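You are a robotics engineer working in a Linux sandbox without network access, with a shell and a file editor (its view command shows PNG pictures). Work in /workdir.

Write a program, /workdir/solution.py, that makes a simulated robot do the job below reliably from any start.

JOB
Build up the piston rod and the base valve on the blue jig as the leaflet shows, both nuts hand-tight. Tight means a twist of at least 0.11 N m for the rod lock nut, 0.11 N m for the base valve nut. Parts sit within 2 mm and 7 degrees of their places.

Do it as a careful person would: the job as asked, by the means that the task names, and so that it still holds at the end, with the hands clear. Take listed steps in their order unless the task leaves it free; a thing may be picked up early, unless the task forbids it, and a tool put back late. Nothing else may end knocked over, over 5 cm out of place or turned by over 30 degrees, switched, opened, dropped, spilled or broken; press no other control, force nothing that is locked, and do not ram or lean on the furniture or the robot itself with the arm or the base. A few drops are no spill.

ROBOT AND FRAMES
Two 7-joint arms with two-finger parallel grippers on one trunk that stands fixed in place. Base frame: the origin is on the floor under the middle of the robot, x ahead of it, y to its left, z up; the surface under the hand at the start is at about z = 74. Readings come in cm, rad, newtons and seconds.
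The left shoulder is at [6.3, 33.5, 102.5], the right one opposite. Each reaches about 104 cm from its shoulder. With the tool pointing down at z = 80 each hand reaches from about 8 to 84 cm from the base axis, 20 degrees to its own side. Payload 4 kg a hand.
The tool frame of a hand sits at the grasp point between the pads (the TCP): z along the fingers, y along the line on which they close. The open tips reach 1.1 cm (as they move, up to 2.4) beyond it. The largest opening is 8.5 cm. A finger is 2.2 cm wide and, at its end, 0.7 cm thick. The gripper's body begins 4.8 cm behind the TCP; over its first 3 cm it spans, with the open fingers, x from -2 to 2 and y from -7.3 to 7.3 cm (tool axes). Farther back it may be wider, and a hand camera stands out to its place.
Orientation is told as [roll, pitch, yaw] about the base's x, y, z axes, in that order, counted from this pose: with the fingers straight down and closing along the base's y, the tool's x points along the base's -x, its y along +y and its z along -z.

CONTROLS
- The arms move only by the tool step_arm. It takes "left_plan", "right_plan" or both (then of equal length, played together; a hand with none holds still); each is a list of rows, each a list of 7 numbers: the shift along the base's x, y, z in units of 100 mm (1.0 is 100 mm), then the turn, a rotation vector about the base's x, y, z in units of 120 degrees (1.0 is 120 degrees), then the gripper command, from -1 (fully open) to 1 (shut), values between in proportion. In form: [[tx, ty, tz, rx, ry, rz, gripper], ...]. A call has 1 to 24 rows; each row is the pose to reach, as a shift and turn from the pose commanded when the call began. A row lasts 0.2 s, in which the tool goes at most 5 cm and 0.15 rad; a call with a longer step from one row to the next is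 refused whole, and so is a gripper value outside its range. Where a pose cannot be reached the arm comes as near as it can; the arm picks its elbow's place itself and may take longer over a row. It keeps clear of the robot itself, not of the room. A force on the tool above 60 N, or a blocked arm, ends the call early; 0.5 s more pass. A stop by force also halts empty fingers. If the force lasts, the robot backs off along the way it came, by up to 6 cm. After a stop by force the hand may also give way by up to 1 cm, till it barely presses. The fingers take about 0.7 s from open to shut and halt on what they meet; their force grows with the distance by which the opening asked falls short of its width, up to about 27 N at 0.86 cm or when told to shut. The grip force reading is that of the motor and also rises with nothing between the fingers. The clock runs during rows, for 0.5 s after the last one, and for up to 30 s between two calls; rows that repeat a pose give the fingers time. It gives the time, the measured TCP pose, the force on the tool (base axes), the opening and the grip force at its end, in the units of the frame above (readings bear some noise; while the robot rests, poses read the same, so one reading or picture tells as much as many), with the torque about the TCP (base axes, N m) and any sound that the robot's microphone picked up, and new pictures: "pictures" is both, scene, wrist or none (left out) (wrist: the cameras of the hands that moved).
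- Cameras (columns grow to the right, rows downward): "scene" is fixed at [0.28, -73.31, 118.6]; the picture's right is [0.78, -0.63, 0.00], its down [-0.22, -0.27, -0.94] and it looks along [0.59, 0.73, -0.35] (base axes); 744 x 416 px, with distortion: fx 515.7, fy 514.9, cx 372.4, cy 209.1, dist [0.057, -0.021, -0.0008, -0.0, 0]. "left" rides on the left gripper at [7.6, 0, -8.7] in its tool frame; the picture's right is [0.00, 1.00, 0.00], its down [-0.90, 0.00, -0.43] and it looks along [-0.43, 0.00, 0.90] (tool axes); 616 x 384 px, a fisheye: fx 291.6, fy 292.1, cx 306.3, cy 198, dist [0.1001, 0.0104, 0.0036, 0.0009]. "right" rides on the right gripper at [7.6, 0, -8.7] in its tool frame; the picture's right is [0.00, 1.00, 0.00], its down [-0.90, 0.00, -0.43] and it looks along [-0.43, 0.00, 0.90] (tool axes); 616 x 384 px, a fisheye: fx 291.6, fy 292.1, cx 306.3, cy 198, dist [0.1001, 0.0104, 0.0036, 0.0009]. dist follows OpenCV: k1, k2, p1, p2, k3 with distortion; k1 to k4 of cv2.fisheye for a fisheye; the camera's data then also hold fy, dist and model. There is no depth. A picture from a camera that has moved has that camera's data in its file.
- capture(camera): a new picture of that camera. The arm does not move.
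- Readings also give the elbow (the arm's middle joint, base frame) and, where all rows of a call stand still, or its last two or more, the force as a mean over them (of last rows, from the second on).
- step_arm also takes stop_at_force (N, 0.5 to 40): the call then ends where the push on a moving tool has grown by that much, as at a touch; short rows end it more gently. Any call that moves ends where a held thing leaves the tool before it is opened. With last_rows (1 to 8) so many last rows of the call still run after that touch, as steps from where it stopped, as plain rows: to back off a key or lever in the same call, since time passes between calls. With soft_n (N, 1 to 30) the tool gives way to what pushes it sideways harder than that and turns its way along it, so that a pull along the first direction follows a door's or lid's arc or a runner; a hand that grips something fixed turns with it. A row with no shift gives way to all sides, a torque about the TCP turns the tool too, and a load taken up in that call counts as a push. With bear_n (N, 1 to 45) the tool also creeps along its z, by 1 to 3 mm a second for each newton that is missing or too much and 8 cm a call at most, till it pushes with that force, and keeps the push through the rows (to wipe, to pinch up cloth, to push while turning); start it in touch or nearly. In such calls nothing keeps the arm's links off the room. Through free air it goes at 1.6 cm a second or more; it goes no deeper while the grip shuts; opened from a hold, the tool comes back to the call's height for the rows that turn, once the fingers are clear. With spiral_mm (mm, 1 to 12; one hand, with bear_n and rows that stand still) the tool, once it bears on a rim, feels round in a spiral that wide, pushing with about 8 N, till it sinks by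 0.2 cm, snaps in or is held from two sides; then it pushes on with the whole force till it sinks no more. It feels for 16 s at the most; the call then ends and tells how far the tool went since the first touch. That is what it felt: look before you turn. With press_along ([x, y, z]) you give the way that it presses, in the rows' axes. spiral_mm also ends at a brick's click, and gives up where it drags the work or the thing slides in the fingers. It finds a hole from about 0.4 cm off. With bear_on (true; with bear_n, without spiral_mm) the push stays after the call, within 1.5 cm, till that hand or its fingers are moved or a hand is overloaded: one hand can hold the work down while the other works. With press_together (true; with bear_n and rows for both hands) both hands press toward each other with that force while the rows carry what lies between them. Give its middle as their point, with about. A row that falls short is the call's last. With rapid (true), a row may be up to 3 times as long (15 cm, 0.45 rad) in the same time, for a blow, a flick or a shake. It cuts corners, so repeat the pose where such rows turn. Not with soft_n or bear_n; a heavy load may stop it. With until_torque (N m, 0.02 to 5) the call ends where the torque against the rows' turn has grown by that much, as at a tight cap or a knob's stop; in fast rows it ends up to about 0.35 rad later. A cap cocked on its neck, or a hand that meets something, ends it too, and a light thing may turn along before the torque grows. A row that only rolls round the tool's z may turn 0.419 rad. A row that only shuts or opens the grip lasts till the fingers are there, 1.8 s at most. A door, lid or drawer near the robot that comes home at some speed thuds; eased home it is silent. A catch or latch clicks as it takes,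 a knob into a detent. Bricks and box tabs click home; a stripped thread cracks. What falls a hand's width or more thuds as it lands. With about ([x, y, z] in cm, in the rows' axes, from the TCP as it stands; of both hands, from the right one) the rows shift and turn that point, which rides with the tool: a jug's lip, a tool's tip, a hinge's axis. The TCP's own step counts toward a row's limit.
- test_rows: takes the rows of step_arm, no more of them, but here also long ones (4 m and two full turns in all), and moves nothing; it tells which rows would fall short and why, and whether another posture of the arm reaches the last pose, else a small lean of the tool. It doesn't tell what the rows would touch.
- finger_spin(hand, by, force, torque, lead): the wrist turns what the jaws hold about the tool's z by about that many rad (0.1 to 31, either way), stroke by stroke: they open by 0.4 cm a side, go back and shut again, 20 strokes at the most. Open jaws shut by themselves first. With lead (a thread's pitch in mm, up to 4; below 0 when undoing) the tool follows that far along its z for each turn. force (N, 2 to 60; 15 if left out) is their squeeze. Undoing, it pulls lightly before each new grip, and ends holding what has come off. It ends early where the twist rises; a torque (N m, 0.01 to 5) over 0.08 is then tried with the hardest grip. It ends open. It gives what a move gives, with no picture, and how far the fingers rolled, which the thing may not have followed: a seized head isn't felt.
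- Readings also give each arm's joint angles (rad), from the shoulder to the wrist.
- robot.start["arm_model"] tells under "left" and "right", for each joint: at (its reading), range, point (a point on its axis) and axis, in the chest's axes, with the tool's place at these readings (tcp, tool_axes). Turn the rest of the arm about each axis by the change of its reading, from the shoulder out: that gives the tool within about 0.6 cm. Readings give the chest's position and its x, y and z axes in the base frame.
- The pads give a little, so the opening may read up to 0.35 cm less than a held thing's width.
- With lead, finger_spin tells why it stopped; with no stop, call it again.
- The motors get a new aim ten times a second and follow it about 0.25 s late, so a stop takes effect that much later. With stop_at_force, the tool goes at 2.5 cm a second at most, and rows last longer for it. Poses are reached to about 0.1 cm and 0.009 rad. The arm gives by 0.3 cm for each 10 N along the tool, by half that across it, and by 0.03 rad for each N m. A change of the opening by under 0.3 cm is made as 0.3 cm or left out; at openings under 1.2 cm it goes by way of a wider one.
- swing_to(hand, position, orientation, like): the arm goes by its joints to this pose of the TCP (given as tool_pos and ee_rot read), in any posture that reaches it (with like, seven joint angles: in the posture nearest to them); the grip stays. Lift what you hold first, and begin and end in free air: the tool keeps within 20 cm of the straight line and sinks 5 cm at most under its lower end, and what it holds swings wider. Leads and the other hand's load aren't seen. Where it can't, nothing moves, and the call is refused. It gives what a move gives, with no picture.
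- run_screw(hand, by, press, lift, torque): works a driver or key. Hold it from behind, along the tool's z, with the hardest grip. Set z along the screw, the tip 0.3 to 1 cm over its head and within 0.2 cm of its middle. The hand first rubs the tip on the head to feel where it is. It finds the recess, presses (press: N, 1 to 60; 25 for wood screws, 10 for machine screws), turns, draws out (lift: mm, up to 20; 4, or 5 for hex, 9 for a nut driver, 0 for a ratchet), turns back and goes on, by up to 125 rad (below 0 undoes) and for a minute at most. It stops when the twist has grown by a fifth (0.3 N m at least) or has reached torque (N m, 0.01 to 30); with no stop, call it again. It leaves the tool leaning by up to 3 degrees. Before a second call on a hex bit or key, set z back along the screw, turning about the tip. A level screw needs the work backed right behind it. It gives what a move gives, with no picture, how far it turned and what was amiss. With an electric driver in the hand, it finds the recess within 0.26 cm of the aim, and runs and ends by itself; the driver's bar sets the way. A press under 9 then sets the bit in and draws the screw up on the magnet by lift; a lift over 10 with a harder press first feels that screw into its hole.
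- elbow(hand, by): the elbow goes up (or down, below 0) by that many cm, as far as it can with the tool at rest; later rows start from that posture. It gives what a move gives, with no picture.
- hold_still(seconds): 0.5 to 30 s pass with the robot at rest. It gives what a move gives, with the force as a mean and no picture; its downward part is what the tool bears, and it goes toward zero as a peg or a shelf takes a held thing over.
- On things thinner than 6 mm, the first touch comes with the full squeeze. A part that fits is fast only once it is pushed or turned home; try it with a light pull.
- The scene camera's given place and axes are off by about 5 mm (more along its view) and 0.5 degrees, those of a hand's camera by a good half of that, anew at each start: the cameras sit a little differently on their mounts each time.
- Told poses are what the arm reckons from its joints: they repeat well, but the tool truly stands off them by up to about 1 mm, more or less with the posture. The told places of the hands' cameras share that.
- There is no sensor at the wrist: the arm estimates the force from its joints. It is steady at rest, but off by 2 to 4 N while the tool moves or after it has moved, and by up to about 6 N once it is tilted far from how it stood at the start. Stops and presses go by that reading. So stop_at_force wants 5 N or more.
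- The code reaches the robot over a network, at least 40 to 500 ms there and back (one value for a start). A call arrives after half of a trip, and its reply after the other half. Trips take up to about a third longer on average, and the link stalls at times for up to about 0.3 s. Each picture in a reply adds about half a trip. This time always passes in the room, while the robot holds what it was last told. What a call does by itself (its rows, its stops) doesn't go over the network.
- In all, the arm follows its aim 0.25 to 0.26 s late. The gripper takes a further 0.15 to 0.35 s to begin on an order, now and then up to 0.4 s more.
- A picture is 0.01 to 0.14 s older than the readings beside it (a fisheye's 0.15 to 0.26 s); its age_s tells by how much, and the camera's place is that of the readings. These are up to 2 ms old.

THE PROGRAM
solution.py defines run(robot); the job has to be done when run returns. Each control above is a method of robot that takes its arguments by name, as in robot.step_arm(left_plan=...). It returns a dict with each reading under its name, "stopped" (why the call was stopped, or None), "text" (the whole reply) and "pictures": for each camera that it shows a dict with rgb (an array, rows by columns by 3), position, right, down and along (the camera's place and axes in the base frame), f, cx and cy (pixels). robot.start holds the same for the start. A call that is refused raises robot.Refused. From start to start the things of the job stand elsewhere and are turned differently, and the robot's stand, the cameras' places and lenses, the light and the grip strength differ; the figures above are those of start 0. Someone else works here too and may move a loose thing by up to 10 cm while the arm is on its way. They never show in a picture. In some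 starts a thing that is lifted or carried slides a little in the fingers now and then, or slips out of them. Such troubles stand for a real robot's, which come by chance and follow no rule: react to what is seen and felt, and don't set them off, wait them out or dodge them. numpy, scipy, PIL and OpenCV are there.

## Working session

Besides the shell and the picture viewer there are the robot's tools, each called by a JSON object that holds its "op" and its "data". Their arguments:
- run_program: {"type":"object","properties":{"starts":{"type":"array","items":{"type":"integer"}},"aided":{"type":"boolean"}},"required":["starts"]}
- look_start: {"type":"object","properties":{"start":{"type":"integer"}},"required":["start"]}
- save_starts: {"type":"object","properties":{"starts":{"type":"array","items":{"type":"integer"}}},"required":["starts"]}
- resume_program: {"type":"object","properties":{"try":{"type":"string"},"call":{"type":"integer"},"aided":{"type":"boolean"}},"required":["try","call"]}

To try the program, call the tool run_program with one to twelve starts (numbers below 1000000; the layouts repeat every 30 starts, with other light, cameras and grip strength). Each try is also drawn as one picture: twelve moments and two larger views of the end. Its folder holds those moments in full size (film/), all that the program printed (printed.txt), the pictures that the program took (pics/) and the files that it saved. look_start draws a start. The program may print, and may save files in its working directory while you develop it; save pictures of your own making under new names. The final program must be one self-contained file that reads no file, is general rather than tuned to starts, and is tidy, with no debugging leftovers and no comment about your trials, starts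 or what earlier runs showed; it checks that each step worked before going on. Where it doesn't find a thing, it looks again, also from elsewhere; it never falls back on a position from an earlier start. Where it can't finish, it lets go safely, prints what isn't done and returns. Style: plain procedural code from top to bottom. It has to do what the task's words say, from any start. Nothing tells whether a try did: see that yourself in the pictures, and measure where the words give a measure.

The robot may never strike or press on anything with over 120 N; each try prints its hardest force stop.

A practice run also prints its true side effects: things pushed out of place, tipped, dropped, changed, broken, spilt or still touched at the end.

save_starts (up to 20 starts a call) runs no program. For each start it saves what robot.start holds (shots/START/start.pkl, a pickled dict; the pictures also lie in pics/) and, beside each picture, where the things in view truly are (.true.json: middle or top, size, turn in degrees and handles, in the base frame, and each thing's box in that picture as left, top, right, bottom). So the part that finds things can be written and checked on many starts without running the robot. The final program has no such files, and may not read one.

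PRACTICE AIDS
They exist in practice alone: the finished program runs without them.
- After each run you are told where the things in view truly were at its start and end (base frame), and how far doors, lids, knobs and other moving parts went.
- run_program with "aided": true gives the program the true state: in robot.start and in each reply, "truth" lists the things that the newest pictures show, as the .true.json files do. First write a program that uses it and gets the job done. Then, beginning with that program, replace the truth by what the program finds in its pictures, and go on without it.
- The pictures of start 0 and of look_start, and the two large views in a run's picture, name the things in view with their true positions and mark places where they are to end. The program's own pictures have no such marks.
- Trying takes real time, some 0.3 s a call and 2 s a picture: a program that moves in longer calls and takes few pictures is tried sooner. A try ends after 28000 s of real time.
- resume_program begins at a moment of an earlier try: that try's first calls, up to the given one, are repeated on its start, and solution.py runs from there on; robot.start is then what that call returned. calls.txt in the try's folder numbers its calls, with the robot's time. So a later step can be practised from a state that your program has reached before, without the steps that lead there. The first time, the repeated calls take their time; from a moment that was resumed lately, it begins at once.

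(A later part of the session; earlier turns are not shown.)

View /tmp/m0.png

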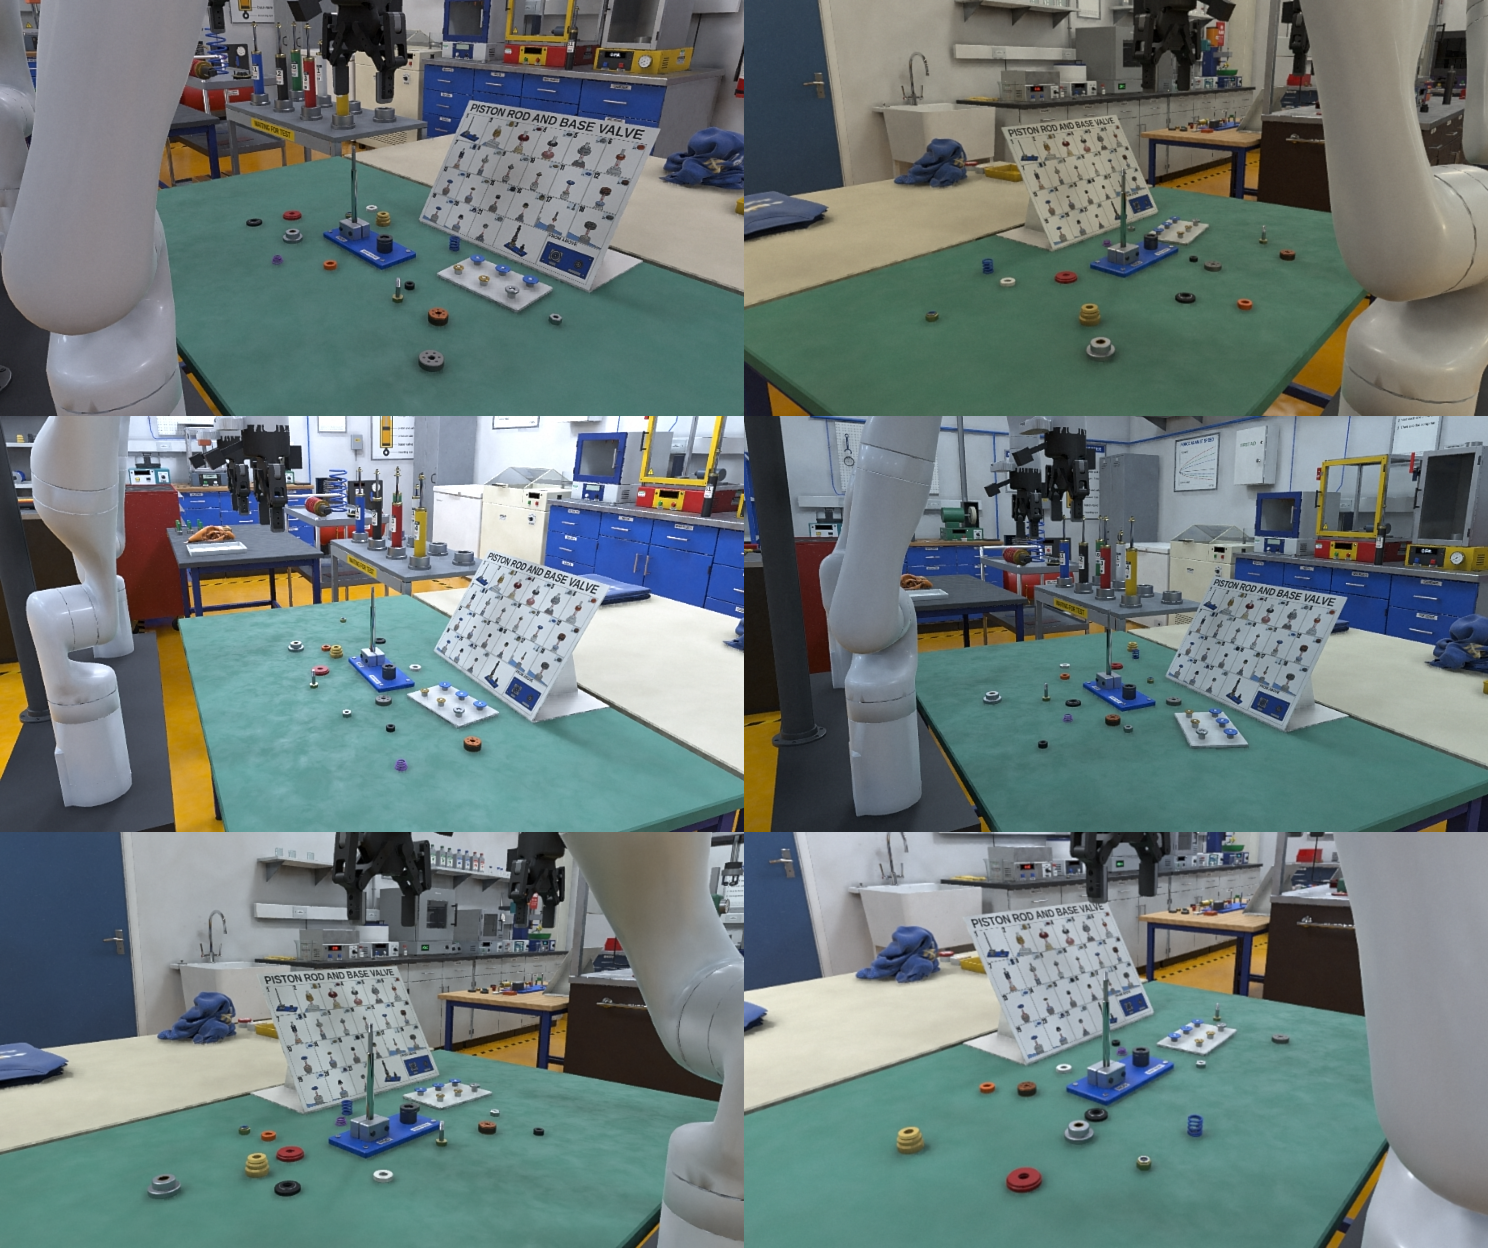

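{"op": "look_start", "data": {"start": 1}}

```text
clock: 0.0
left_tool_pos: [45.41, 7.57, 111.53]
left_ee_rot: [0.0, 0.0, 0.002]
left_ft_force: [0.0, 0.0, 0.0]
left_wrist_torque: [0.0, 0.0, 0.0]
left_gripper_width: 8.53
left_finger_force: 0.0
left_joint angles: [0.447, 0.387, -0.202, 1.161, 0.075, 1.6, 2.506]
left_elbow: [20.4, 26.72, 141.49]
right_tool_pos: [37.19, -27.22, 113.23]
right_ee_rot: [-0.002, -0.003, -0.002]
right_ft_force: [0.0, 0.0, 0.0]
right_wrist_torque: [0.0, 0.0, 0.0]
right_gripper_width: 8.53
right_finger_force: 0.0
right_joint angles: [2.002, -0.443, 1.258, 1.606, 0.424, 1.67, 2.412]
right_elbow: [14.18, -48.51, 140.78]
chest position: [-0.01, 0.01, 102.47]
chest axes: [[1.0, 0.0004, 0.0], [-0.0004, 1.0, 0.0], [0.0, 0.0, 1.0]]
pictures: runs/003_start1/pics/000_scene.png, runs/003_start1/pics/000_right.png, runs/003_start1/pics/000_left.png
```

```bash
mkdir -p /workdir/dev; cd /workdir/dev; cat > geo.py <<'EOF'
import numpy as np, cv2, json, pickle
from PIL import Image
def load(path):
    d=json.load(open(path.replace('.png','.json')))
    d={k:(np.array(v) if isinstance(v,list) else v) for k,v in d.items()}
    d['rgb']=np.array(Image.open(path).convert('RGB'))
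    return d
def axes(c): return np.array([c['right'],c['down'],c['along']],float)
def project(c,P):
    P=np.asarray(P,float); q=(P-c['position'])@axes(c).T
    d=c['dist']
    if c['model']=='fisheye':
        r=np.hypot(q[...,0],q[...,1])+1e-12; t=np.arctan2(r,q[...,2]); t2=t*t
        s=t*(1+t2*(d[0]+t2*(d[1]+t2*(d[2]+t2*d[3]))))/r
        x=q[...,0]*s; y=q[...,1]*s
    else:
        a=q[...,0]/q[...,2]; b=q[...,1]/q[...,2]; r2=a*a+b*b
        k=1+r2*(d[0]+r2*(d[1]+r2*d[4]))
        x=a*k+2*d[2]*a*b+d[3]*(r2+2*a*a); y=b*k+d[2]*(r2+2*b*b)+2*d[3]*a*b
    return np.stack([c['f']*x+c['cx'],c['fy']*y+c['cy']],-1)
def ray(c,uv):
    uv=np.asarray(uv,float); x=(uv[...,0]-c['cx'])/c['f']; y=(uv[...,1]-c['cy'])/c['fy']; d=c['dist']
    if c['model']=='fisheye':
        r=np.hypot(x,y)+1e-12; t=r.copy()
        for _ in range(12):
            t2=t*t; t=r/(1+t2*(d[0]+t2*(d[1]+t2*(d[2]+t2*d[3]))))
        v=np.stack([np.sin(t)*x/r,np.sin(t)*y/r,np.cos(t)],-1)
    else:
        a,b=x.copy(),y.copy()
        for _ in range(12):
            r2=a*a+b*b; k=1+r2*(d[0]+r2*(d[1]+r2*d[4]))
            a=(x-2*d[2]*a*b-d[3]*(r2+2*a*a))/k; b=(y-d[2]*(r2+2*b*b)-2*d[3]*a*b)/k
        v=np.stack([a,b,np.ones_like(a)],-1); v/=np.linalg.norm(v,axis=-1,keepdims=True)
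    return v@axes(c)
def onz(c,uv,z):
    v=ray(c,uv); return c['position']+v*((z-c['position'][2])/v[...,2])[...,None]
def ortho(c,x0,x1,y0,y1,z,res):
    xs=np.arange(x1,x0,-res); ys=np.arange(y1,y0,-res)
    X,Y=np.meshgrid(xs,ys,indexing='ij')
    uv=project(c,np.stack([X,Y,np.full_like(X,z)],-1)).astype(np.float32)
    return cv2.remap(c['rgb'],uv[...,0],uv[...,1],cv2.INTER_CUBIC)
def tri(cs,uvs):
    A=np.zeros((3,3));b=np.zeros(3)
    for c,uv in zip(cs,uvs):
        v=ray(c,np.array(uv,float)); M=np.eye(3)-np.outer(v,v); A+=M; b+=M@c['position']
    return np.linalg.solve(A,b)
EOF
python3 -c "
from geo import *
c=load('../shots/0/pics/000_scene.png')
print(onz(c,[[400+100/5,90+650/5],[400+950/5,90+1010/5],[400+1215/5,90+855/5]],74))
print(onz(c,[[230+470/5,120+570/5],[230+757/5,120+725/5],[230+928/5,120+665/5]],75))
ims=[]
for n in ['scene','right','left']:
    c=load(f'../shots/0/pics/000_{n}.png'); ims.append(ortho(c,25,100,-55,45,74.5,0.125))
Image.fromarray(np.vstack([np.hstack(ims[:2]),np.hstack([ims[2],ims[2]*0])])).save('/tmp/a.png')
"
```

```text
[[ 79.76149888   7.03673276  74.        ]
 [ 78.98531473 -35.55418125  74.        ]
 [ 98.1222227  -35.46141569  74.        ]]
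[[56.31173447 12.30245052 75.        ]
 [56.38185134 -6.76791686 75.        ]
 [64.9958986  -6.97870684 75.        ]]
```

View /tmp/a.png

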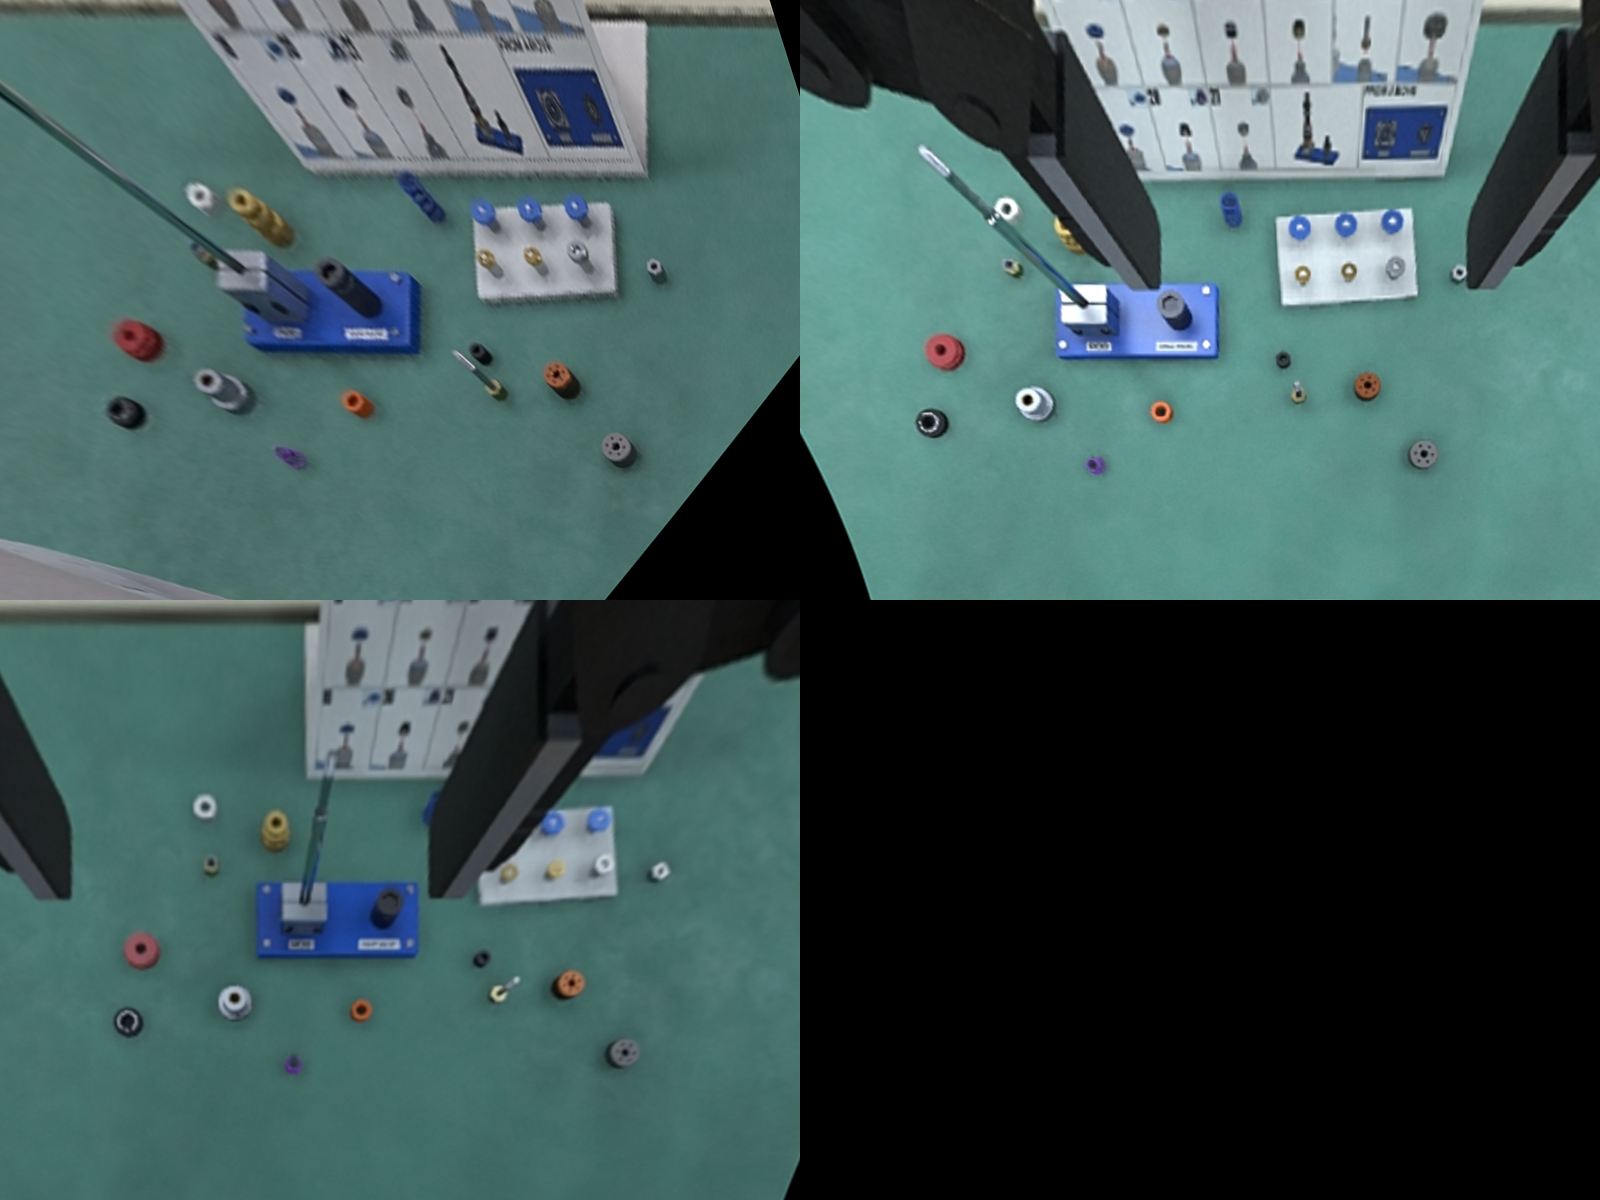

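```bash
cd /workdir; cat > dev/base.py <<'EOF'
import numpy as np, cv2, pickle
from scipy.spatial.transform import Rotation as Rot
R0=np.diag([-1.,1.,-1.])
class S: pass
def init(robot):
    S.r=robot; S.last=robot.start
    S.p={h:np.array(robot.start[h+'_tool_pos'],float) for h in ('left','right')}
    S.R={h:Rot.from_euler('xyz',robot.start[h+'_ee_rot']) for h in ('left','right')}
    S.g={h:-1.0 for h in ('left','right')}
def sync(r):
    S.last=r
def go(h,p=None,R=None,g=None,step=4.0,rstep=0.14,hold=0,**kw):
    p=S.p[h] if p is None else np.array(p,float); R=S.R[h] if R is None else R
    if g is not None: S.g[h]=g
    while True:
        d=p-S.p[h]; w=(R*S.R[h].inv()).as_rotvec()
        n=max(1,int(np.ceil(max(np.linalg.norm(d)/step,np.linalg.norm(w)/rstep))))
        m=min(n,24-hold)
        rows=[[*(d*k/n/10),*(w*k/n/np.radians(120)),S.g[h]] for k in range(1,m+1)]
        if m==n: rows+= [rows[-1]]*hold
        r=S.r.step_arm(**{h+'_plan':[[float(x) for x in q] for q in rows]},**(kw if m==n else {k:v for k,v in kw.items() if k!='pictures'}))
        S.p[h]=S.p[h]+d*m/n; S.R[h]=Rot.from_rotvec(w*m/n)*S.R[h]; S.last=r
        if r['stopped']:
            print('STOP',r['stopped']); S.p[h]=np.array(r[h+'_tool_pos']); return r
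        if m==n: return r
def yaw(a): return Rot.from_euler('z',a,degrees=True)
EOF
cat dev/base.py > solution.py; cat >> solution.py <<'EOF'
def run(robot):
    init(robot)
    print(robot.start.get('truth'))
    R=Rot.from_euler('y',-35,degrees=True)
    off=R.apply(R0@np.array([7.6,0,-8.7]))
    for z in (104,93):
      for y in ((-28,-14,-1) if z>100 else (-1,-14,-28)):
        cam=np.array([70 if z>100 else 66,y if z>100 else min(y,-5),z])
        r=go('right',cam-off,R,hold=2,pictures='wrist')
        print(r['text'])
    go('right',[55,-25,100],yaw(0))
    for p in [(51.7,-25.6),(43.4,-32.6),(55.2,-15.2),(65.3,-23.2),(70.8,-22.9),(65.6,-36.5),(51,-17),(61,-3)]:
        go('right',[p[0],p[1],S.p['right'][2] if S.p['right'][2]<90 else 90]);
        r=go('right',[p[0],p[1],81],hold=2,pictures='wrist')
        go('right',[p[0],p[1],84])
    go('right',[45,-30,100])
    go('left',[40,20,100])
    for p in [(42,8),(48.7,0),(49.7,15.7),(47.4,29.1),(56.3,27.4),(66,19),(74,19.4)]:
        go('left',[p[0],p[1],84]);
        r=go('left',[p[0],p[1],79],hold=2,pictures='wrist')
        go('left',[p[0],p[1],84])
    go('left',[50,20,105])
    r=go('left',[55,7,102],hold=2,pictures='both')
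    print(r['text'])
EOF
```

```text
(no output)
```

{"op": "run_program", "data": {"starts": [0], "aided": true}}

```text
start 0: the program ran to its end; ended at 99 s after 56 calls; force stops 0; side effects: none; picture: runs/004_start0/film.png
truly, at the start (base frame, cm): foam buffer middle [70.5, 10.7, 75.3], turned 53.0 degrees; striker cap middle [56.3, 27.4, 74.5], turned 1.0 degrees; rod seal middle [47.4, 29.1, 74.4], turned 149.0 degrees; guide bush middle [49.7, 15.7, 75.0], turned -166.0 degrees; rebound bumper middle [48.7, 0.0, 74.5], turned 120.0 degrees; top-out spring middle [73.3, -8.8, 75.3], turned -150.0 degrees; spring collar middle [74.1, 19.4, 74.4], turned 91.0 degrees; stop plate middle [65.6, -28.8, 76.1], turned -86.0 degrees; small valve disc middle [64.9, -17.6, 76.0], turned -86.0 degrees; large valve disc middle [70.5, -17.3, 76.0], turned -86.0 degrees; banded piston middle [51.7, -25.6, 74.7], turned -132.0 degrees; large valve disc middle [70.8, -22.9, 76.0], turned -86.0 degrees; small valve disc middle [65.3, -23.2, 76.0], turned -86.0 degrees; spacer sleeve middle [55.2, -15.2, 74.5], turned 101.0 degrees; valve body middle [43.4, -32.6, 74.5], turned -36.0 degrees; large valve disc middle [71.2, -28.4, 76.0], turned -86.0 degrees
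truly, at the end (base frame, cm): foam buffer middle [70.5, 10.7, 75.3], turned 53.0 degrees; striker cap middle [56.3, 27.4, 74.5], turned 1.0 degrees; rod seal middle [47.4, 29.1, 74.4], turned 149.0 degrees; guide bush middle [49.7, 15.7, 75.0], turned -166.0 degrees; rebound bumper middle [48.7, 0.0, 74.5], turned 120.0 degrees; top-out spring middle [73.3, -8.8, 75.3], turned -150.0 degrees; spring collar middle [74.1, 19.4, 74.4], turned 91.0 degrees; stop plate middle [65.6, -28.8, 76.1], turned -86.0 degrees; small valve disc middle [64.9, -17.6, 76.0], turned -86.0 degrees; large valve disc middle [70.5, -17.3, 76.0], turned -86.0 degrees; banded piston middle [45.9, -27.7, 74.7], turned -136.0 degrees; large valve disc middle [70.8, -22.9, 76.0], turned -86.0 degrees; small valve disc middle [65.3, -23.2, 76.0], turned -86.0 degrees; spacer sleeve middle [55.2, -15.2, 74.5], turned 101.0 degrees; valve body middle [43.4, -32.6, 74.5], turned -36.0 degrees; large valve disc middle [71.2, -28.4, 76.0], turned -86.0 degrees
13.69, 117.12]
left_ee_rot: [0.0, 0.0, 0.001]
left_ft_force: [2.9, 2.5, 0.4]
left_mean force: [2.86, 2.42, 0.39]
left_wrist_torque: [-0.4, 0.41, -0.01]
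left_gripper_width: 8.52
left_finger_force: 0.0
left_joint angles: [0.55, 0.087, -0.038, 1.367, 0.003, 1.688, 2.553]
left_elbow: [9.4, 31.49, 144.41]
right_tool_pos: [77.26, -14.0, 90.22]
right_ee_rot: [0.003, -0.611, 0.0]
right_ft_force: [-1.1, 1.4, 0.6]
right_mean force: [-0.97, 0.72, 0.35]
right_wrist_torque: [0.01, -0.13, -0.2]
right_gripper_width: 8.52
right_finger_force: 0.1
right_joint angles: [0.075, 0.859, -0.511, 1.314, 1.028, 0.654, 2.101]
right_elbow: [37.61, -31.3, 130.2]
right joints allow a turn about the tool's z of: [6.283, -1.047]
chest position: [0.01, -0.01, 102.47]
chest axes: [[1.0, 0.0, 0.0], [0.0, 1.0, 0.0], [0.0, 0.0, 1.0]]
clock: 14.4
left_tool_pos: [35.02, 13.69, 117.13]
left_ee_rot: [0.0, 0.0, 0.001]
left_ft_force: [1.9, 1.9, 0.5]
left_mean force: [1.9, 1.96, 0.45]
left_wrist_torque: [-0.32, 0.25, 0.0]
left_gripper_width: 8.52
left_finger_force: 0.1
left_joint angles: [0.55, 0.087, -0.038, 1.367, 0.003, 1.688, 2.553]
left_elbow: [9.4, 31.49, 144.41]
right_tool_pos: [77.19, -28.0, 90.27]
right_ee_rot: [0.003, -0.611, 0.0]
right_ft_force: [-0.6, 1.0, 0.7]
right_mean force: [-0.77, 0.27, 0.53]
right_wrist_torque: [0.01, -0.25, -0.12]
right_gripper_width: 8.52
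right_finger_force: 0.1
right_joint angles: [-0.229, 0.813, -0.574, 1.443, 0.998, 0.524, 2.302]
right_elbow: [35.4, -40.5, 131.6]
right joints allow a turn about the tool's z of: [6.283, -0.873]
chest position: [0.01, -0.01, 102.47]
chest axes: [[1.0, 0.0, 0.0], [0.0, 1.0, 0.0], [0.0, 0.0, 1.0]]
clock: 98.5
left_tool_pos: [55.06, 7.02, 102.02]
left_ee_rot: [0.0, 0.0, 0.002]
left_ft_force: [1.4, 0.8, -1.3]
left_mean force: [1.85, 1.09, -0.22]
left_wrist_torque: [-0.2, 0.12, 0.02]
left_gripper_width: 8.52
left_finger_force: 0.1
left_joint angles: [0.286, 0.653, -0.412, 1.068, 0.248, 1.464, 2.494]
left_elbow: [30.49, 26.38, 136.1]
right_tool_pos: [44.95, -29.97, 100.01]
right_ee_rot: [0.0, -0.004, 0.002]
right_ft_force: [-0.9, 0.8, -0.4]
right_mean force: [-0.96, 0.65, -0.58]
right_wrist_torque: [0.02, -0.23, 0.06]
right_gripper_width: 8.52
right_finger_force: 0.1
right_joint angles: [-0.637, 0.401, -0.99, 1.71, 0.354, 1.22, 2.705]
right_elbow: [18.3, -43.08, 141.39]
left joints allow a turn about the tool's z of: [0.698, -6.109]
chest position: [0.01, -0.01, 102.47]
chest axes: [[1.0, 0.0, 0.0], [0.0, 1.0, 0.0], [0.0, 0.0, 1.0]]
```

```bash
cd /workdir; ls runs/004_start0 runs/004_start0/pics; head -c 1500 runs/004_start0/calls.txt; head -c 3000 runs/004_start0/printed.txt
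```

```text
runs/004_start0:
calls.txt
film
film.png
pics
printed.txt
solution.py

runs/004_start0/pics:
000_left.json
000_left.png
000_right.json
000_right.png
000_scene.json
000_scene.png
001_right.json
001_right.png
002_right.json
002_right.png
004_right.json
004_right.png
005_right.json
005_right.png
006_right.json
006_right.png
008_right.json
008_right.png
012_right.json
012_right.png
015_right.json
015_right.png
019_right.json
019_right.png
023_right.json
023_right.png
027_right.json
027_right.png
030_right.json
030_right.png
034_right.json
034_right.png
038_right.json
038_right.png
044_left.json
044_left.png
048_left.json
048_left.png
052_left.json
052_left.png
056_left.json
056_left.png
059_left.json
059_left.png
063_left.json
063_left.png
067_left.json
067_left.png
071_left.json
071_left.png
071_scene.json
071_scene.png
1 3.3 s step_arm
2 5.6 s step_arm
3 7.8 s step_arm
4 10.1 s step_arm
5 12.1 s step_arm
6 14.4 s step_arm
7 16.9 s step_arm
8 18.4 s step_arm
9 20.4 s step_arm
10 21.6 s step_arm
11 23.2 s step_arm
12 24.7 s step_arm
13 26.0 s step_arm
14 28.1 s step_arm
15 29.5 s step_arm
16 30.7 s step_arm
17 32.4 s step_arm
18 33.9 s step_arm
19 35.2 s step_arm
20 36.4 s step_arm
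21 37.9 s step_arm
22 39.2 s step_arm
23 41.0 s step_arm
24 42.5 s step_arm
25 43.7 s step_arm
26 46.0 s step_arm
27 47.5 s step_arm
28 48.9 s step_arm
29 50.9 s step_arm
30 52.4 s step_arm
31 53.6 s step_arm
32 56.3 s step_arm
33 58.4 s step_arm
34 60.5 s step_arm
35 62.2 s step_arm
36 63.7 s step_arm
37 65.3 s step_arm
38 67.0 s step_arm
39 68.5 s step_arm
40 70.2 s step_arm
41 71.9 s step_arm
42 73.4 s step_arm
43 75.0 s step_arm
44 76.7 s step_arm
45 78.3 s step_arm
46 79.7 s step_arm
47 81.4 s step_arm
48 82.8 s step_arm
49 84.5 s step_arm
50 86.1 s step_arm
51 87.6 s step_arm
52 89.2 s step_arm
53 90.9 s step_arm
54 92.3 s step_arm
55 95.7 s step_arm
56 98.5 s step_arm
[{'name': 'foam buffer', 'centre': [70.5, 10.7, 75.3], 'size': [3.4, 3.4, 2.6], 'yaw': 53.0, 'tilt': 0, 'foot_top_z': [74.0, 76.6]}, {'name': 'striker cap', 'centre': [56.3, 27.4, 74.5], 'size': [4.4, 4.4, 1.0], 'yaw': 1.0, 'tilt': 0, 'foot_top_z': [74.0, 75.0]}, {'name': 'rod seal', 'centre': [47.4, 29.1, 74.4], 'size': [3.6, 3.6, 0.9], 'yaw': 149.0, 'tilt': 0, 'foot_top_z': [74.0, 74.9]}, {'name': 'guide bush', 'centre': [49.7, 15.7, 75.0], 'size': [4.2, 4.2, 2.0], 'yaw': -166.0, 'tilt': 0, 'foot_top_z': [74.0, 76.0]}, {'name': 'rebound bumper', 'centre': [48.7, 0.0, 74.5], 'size': [2.5, 2.5, 1.0], 'yaw': 120.0, 'tilt': 0, 'foot_top_z': [74.0, 75.0]}, {'name': 'top-out spring', 'centre': [73.3, -8.8, 75.3], 'size': [2.2, 2.2, 2.6], 'yaw': -150.0, 'tilt': 0, 'foot_top_z': [74.0, 76.6]}, {'name': 'spring collar', 'centre': [74.1, 19.4, 74.4], 'size': [2.8, 2.8, 0.8], 'yaw': 91.0, 'tilt': 0, 'foot_top_z': [74.0, 74.8]}, {'name': 'stop plate', 'centre': [65.6, -28.8, 76.1], 'size': [2.3, 2.3, 0.5], 'yaw': -86.0, 'tilt': 0, 'foot_top_z': [75.9, 76.4]}, {'name': 'small valve disc', 'centre': [64.9, -17.6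, 76.0], 'size': [1.9, 1.9, 0.2], 'yaw': -86.0, 'tilt': 0, 'foot_top_z': [75.9, 76.1]}, {'name': 'large valve disc', 'centre': [70.5, -17.3, 76.0], 'size': [2.7, 2.7, 0.2], 'yaw': -86.0, 'tilt': 0, 'foot_top_z': [75.9, 76.1]}, {'name': 'banded piston', 'centre': [51.7, -25.6, 74.7], 'size': [3.2, 3.2, 1.5], 'yaw': -132.0, 'tilt': 0, 'foot_top_z': [74.0, 75.5]}, {'name': 'large valve disc', 'centre': [70.8, -22.9, 76.0], 'size': [2.7, 2.7, 0.2], 'yaw': -86.0, 'tilt': 0, 'foot_top_z': [75.9, 76.1]}, {'name': 'small valve disc', 'centre': [65.3, -23.2, 76.0], 'size': [1.9, 1.9, 0.2], 'yaw': -86.0, 'tilt': 0, 'foot_top_z': [75.9, 76.1]}, {'name': 'spacer sleeve', 'centre': [55.2, -15.2, 74.5], 'size': [1.8, 1.8, 1.0], 'yaw': 101.0, 'tilt': 0, 'foot_top_z': [74.0, 75.0]}, {'name': 'valve body', 'centre': [43.4, -32.6, 74.5], 'size': [3.6, 3.6, 1.1], 'yaw': -36.0, 'tilt': 0, 'foot_top_z': [74.0, 75.1]}, {'name': 'large valve disc', 'centre': [71.2, -28.4, 76.0], 'size': [2.7, 2.7, 0.2], 'yaw': -86.0, 'tilt': 0, 'foot_top_z': [75.9, 76.1]}]
clock: 3.3
left_tool_pos: [35.02, 13.72, 117.13]
left_ee_rot: [0.0, 0.0, 0.001]
left_ft_force: [1.7, 1.9, 2.2]
left_mean force: [1.73, 1.74, 1.9]
left_wrist_torque: [-0.26, 0.25, 0.05]
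left_gripper_width: 8.52
left_finger_force: 0.1
left_joint angles: [0.55, 0.087, -0.037, 1.367, 0.003, 1.688, 2.555]
left_elbow: [9.39, 31.6, 144.39]
right_tool_pos: [81.19, -28.03, 101.27]
right_ee_rot: [0.003, -0.611, 0.0]
right_ft_force: [-0.4, 1.1, 0.4]
right_mean force: [-0.41, 0.48, 0.3]
right_wrist_torque: [-0.12, -0.25, -0.22]
right_gripper_width: 8.52
right_finger_force: 0.1
right_joint angles: [-0.239, 0.81, -0.724, 1.103, 0.812, 0.846, 2.601]
right_elbow: [35.2, -40.79, 131.79]
right joints allow a turn about the tool's z of: [6.283, -0.524]
chest position: [0.01, -0.01, 102.47]
chest axes: [[1.0, 0.0, 0.0], [0.0, 1.0, 0.0], [0.0
```

View /workdir/runs/004_start0/film.png

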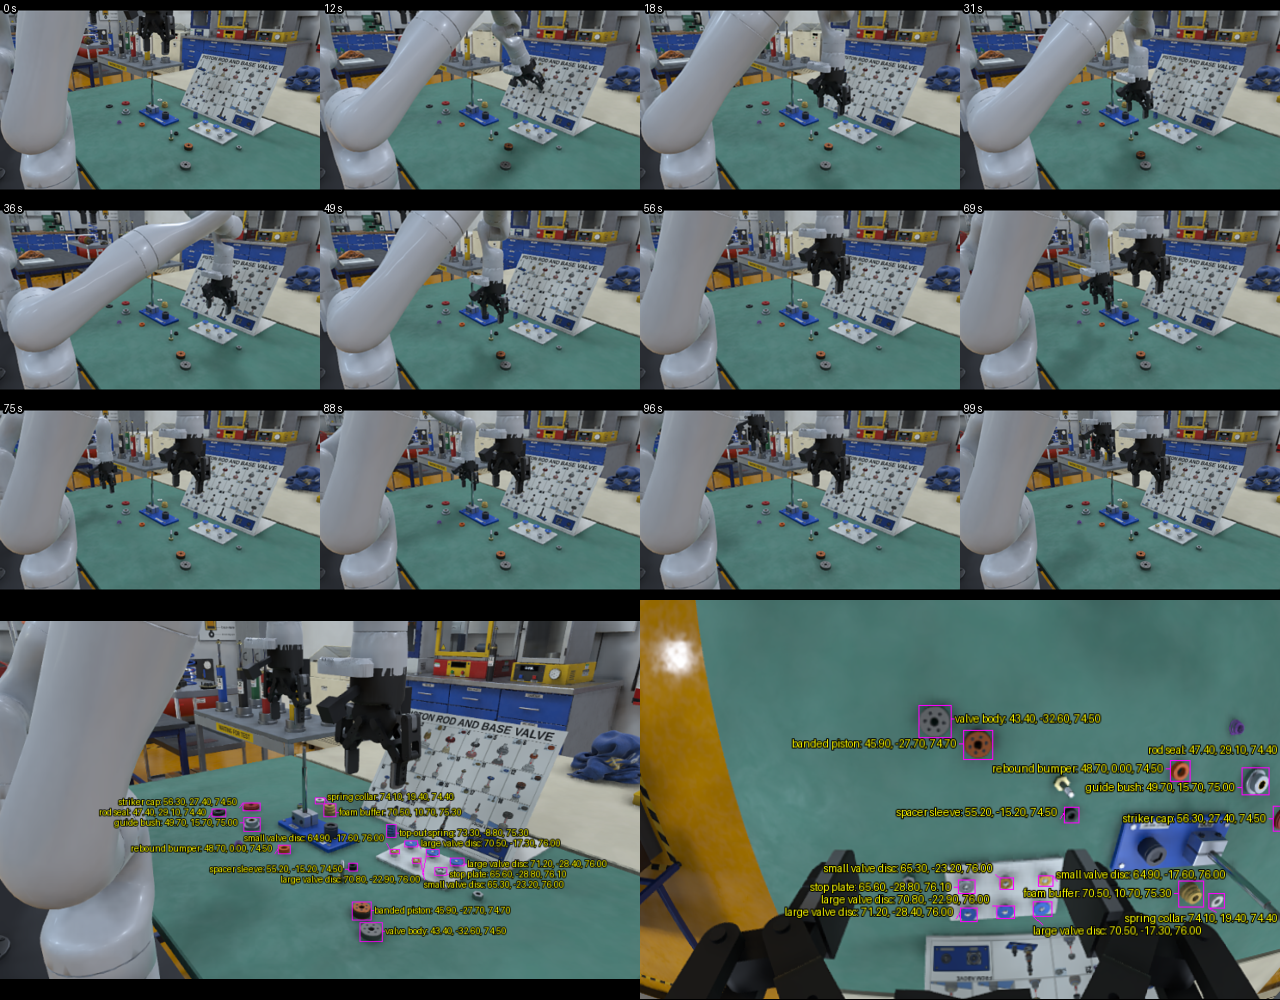

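```bash
cd /workdir/dev; python3 -c "
from geo import *
import glob
fs=sorted(glob.glob('../runs/004_start0/pics/0*_right.png'))[1:7]
cs=[load(f) for f in fs]
W=Image.new('RGB',(616*3,384*2))
for i,c in enumerate(cs): W.paste(Image.fromarray(c['rgb']).rotate(180),((i%3)*616,(i//3)*384))
W.save('/tmp/a.png')
"
```

```text
(no output)
```

View /tmp/a.png

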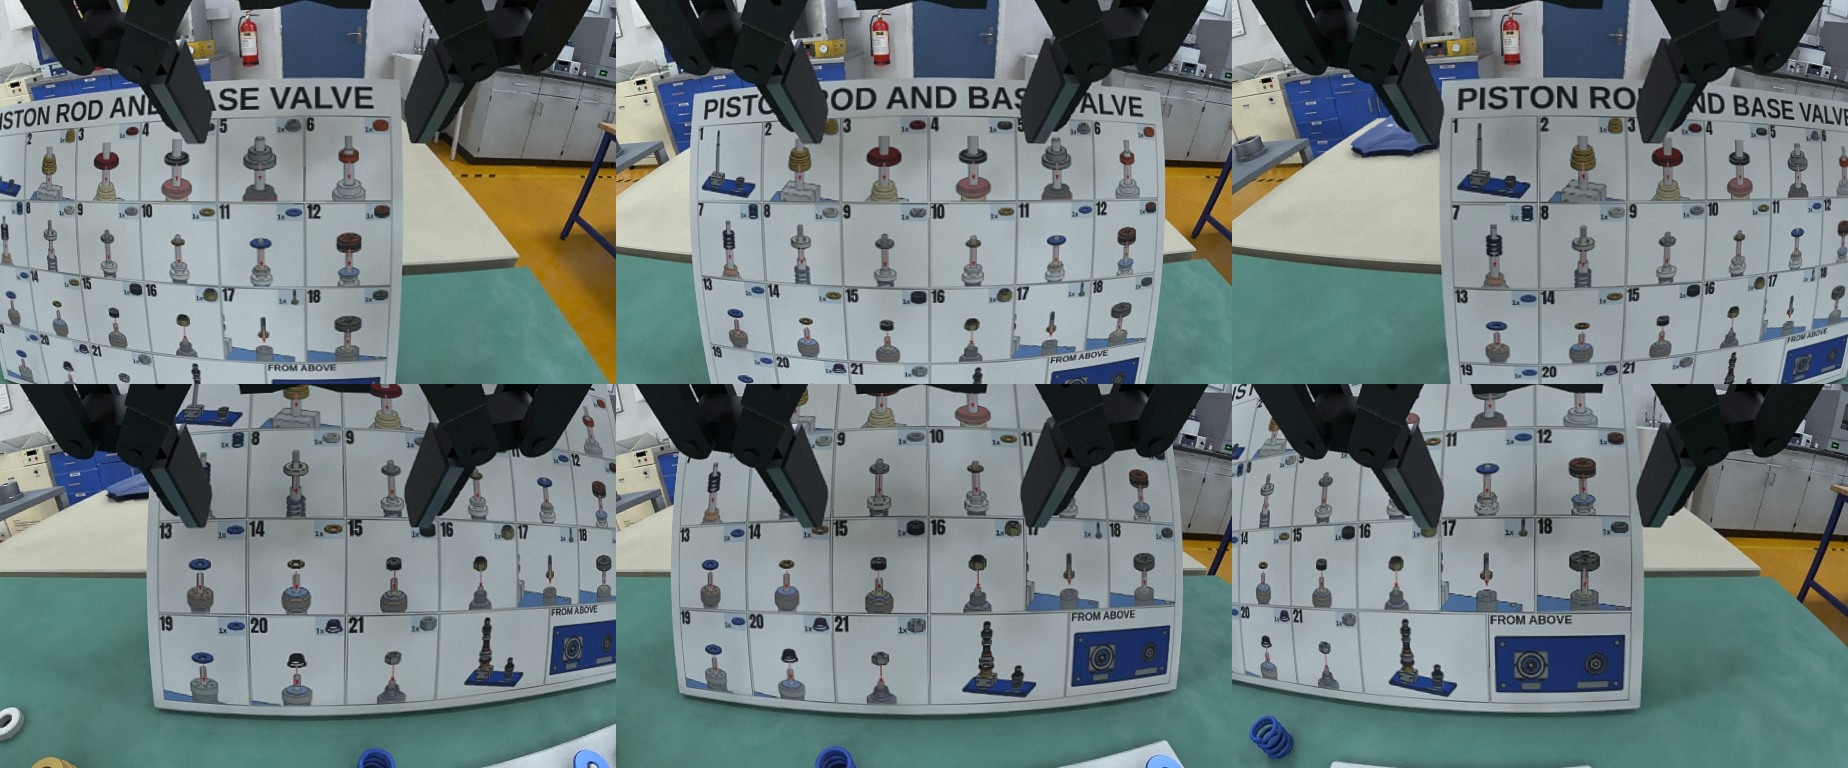

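```bash
cd /workdir/dev; python3 -c "
from geo import *
import glob
fs=sorted(glob.glob('../runs/004_start0/pics/0*_right.png'))[7:]
cs=[load(f) for f in fs]
W=Image.new('RGB',(616*3,384*3))
for i,c in enumerate(cs): W.paste(Image.fromarray(c['rgb']),((i%3)*616,(i//3)*384))
W.save('/tmp/a.png')
fs=sorted(glob.glob('../runs/004_start0/pics/0*_left.png'))[1:]
cs=[load(f) for f in fs]
W=Image.new('RGB',(616*3,384*3))
for i,c in enumerate(cs): W.paste(Image.fromarray(c['rgb']),((i%3)*616,(i//3)*384))
W.save('/tmp/b.png')
"
```

```text
(no output)
```

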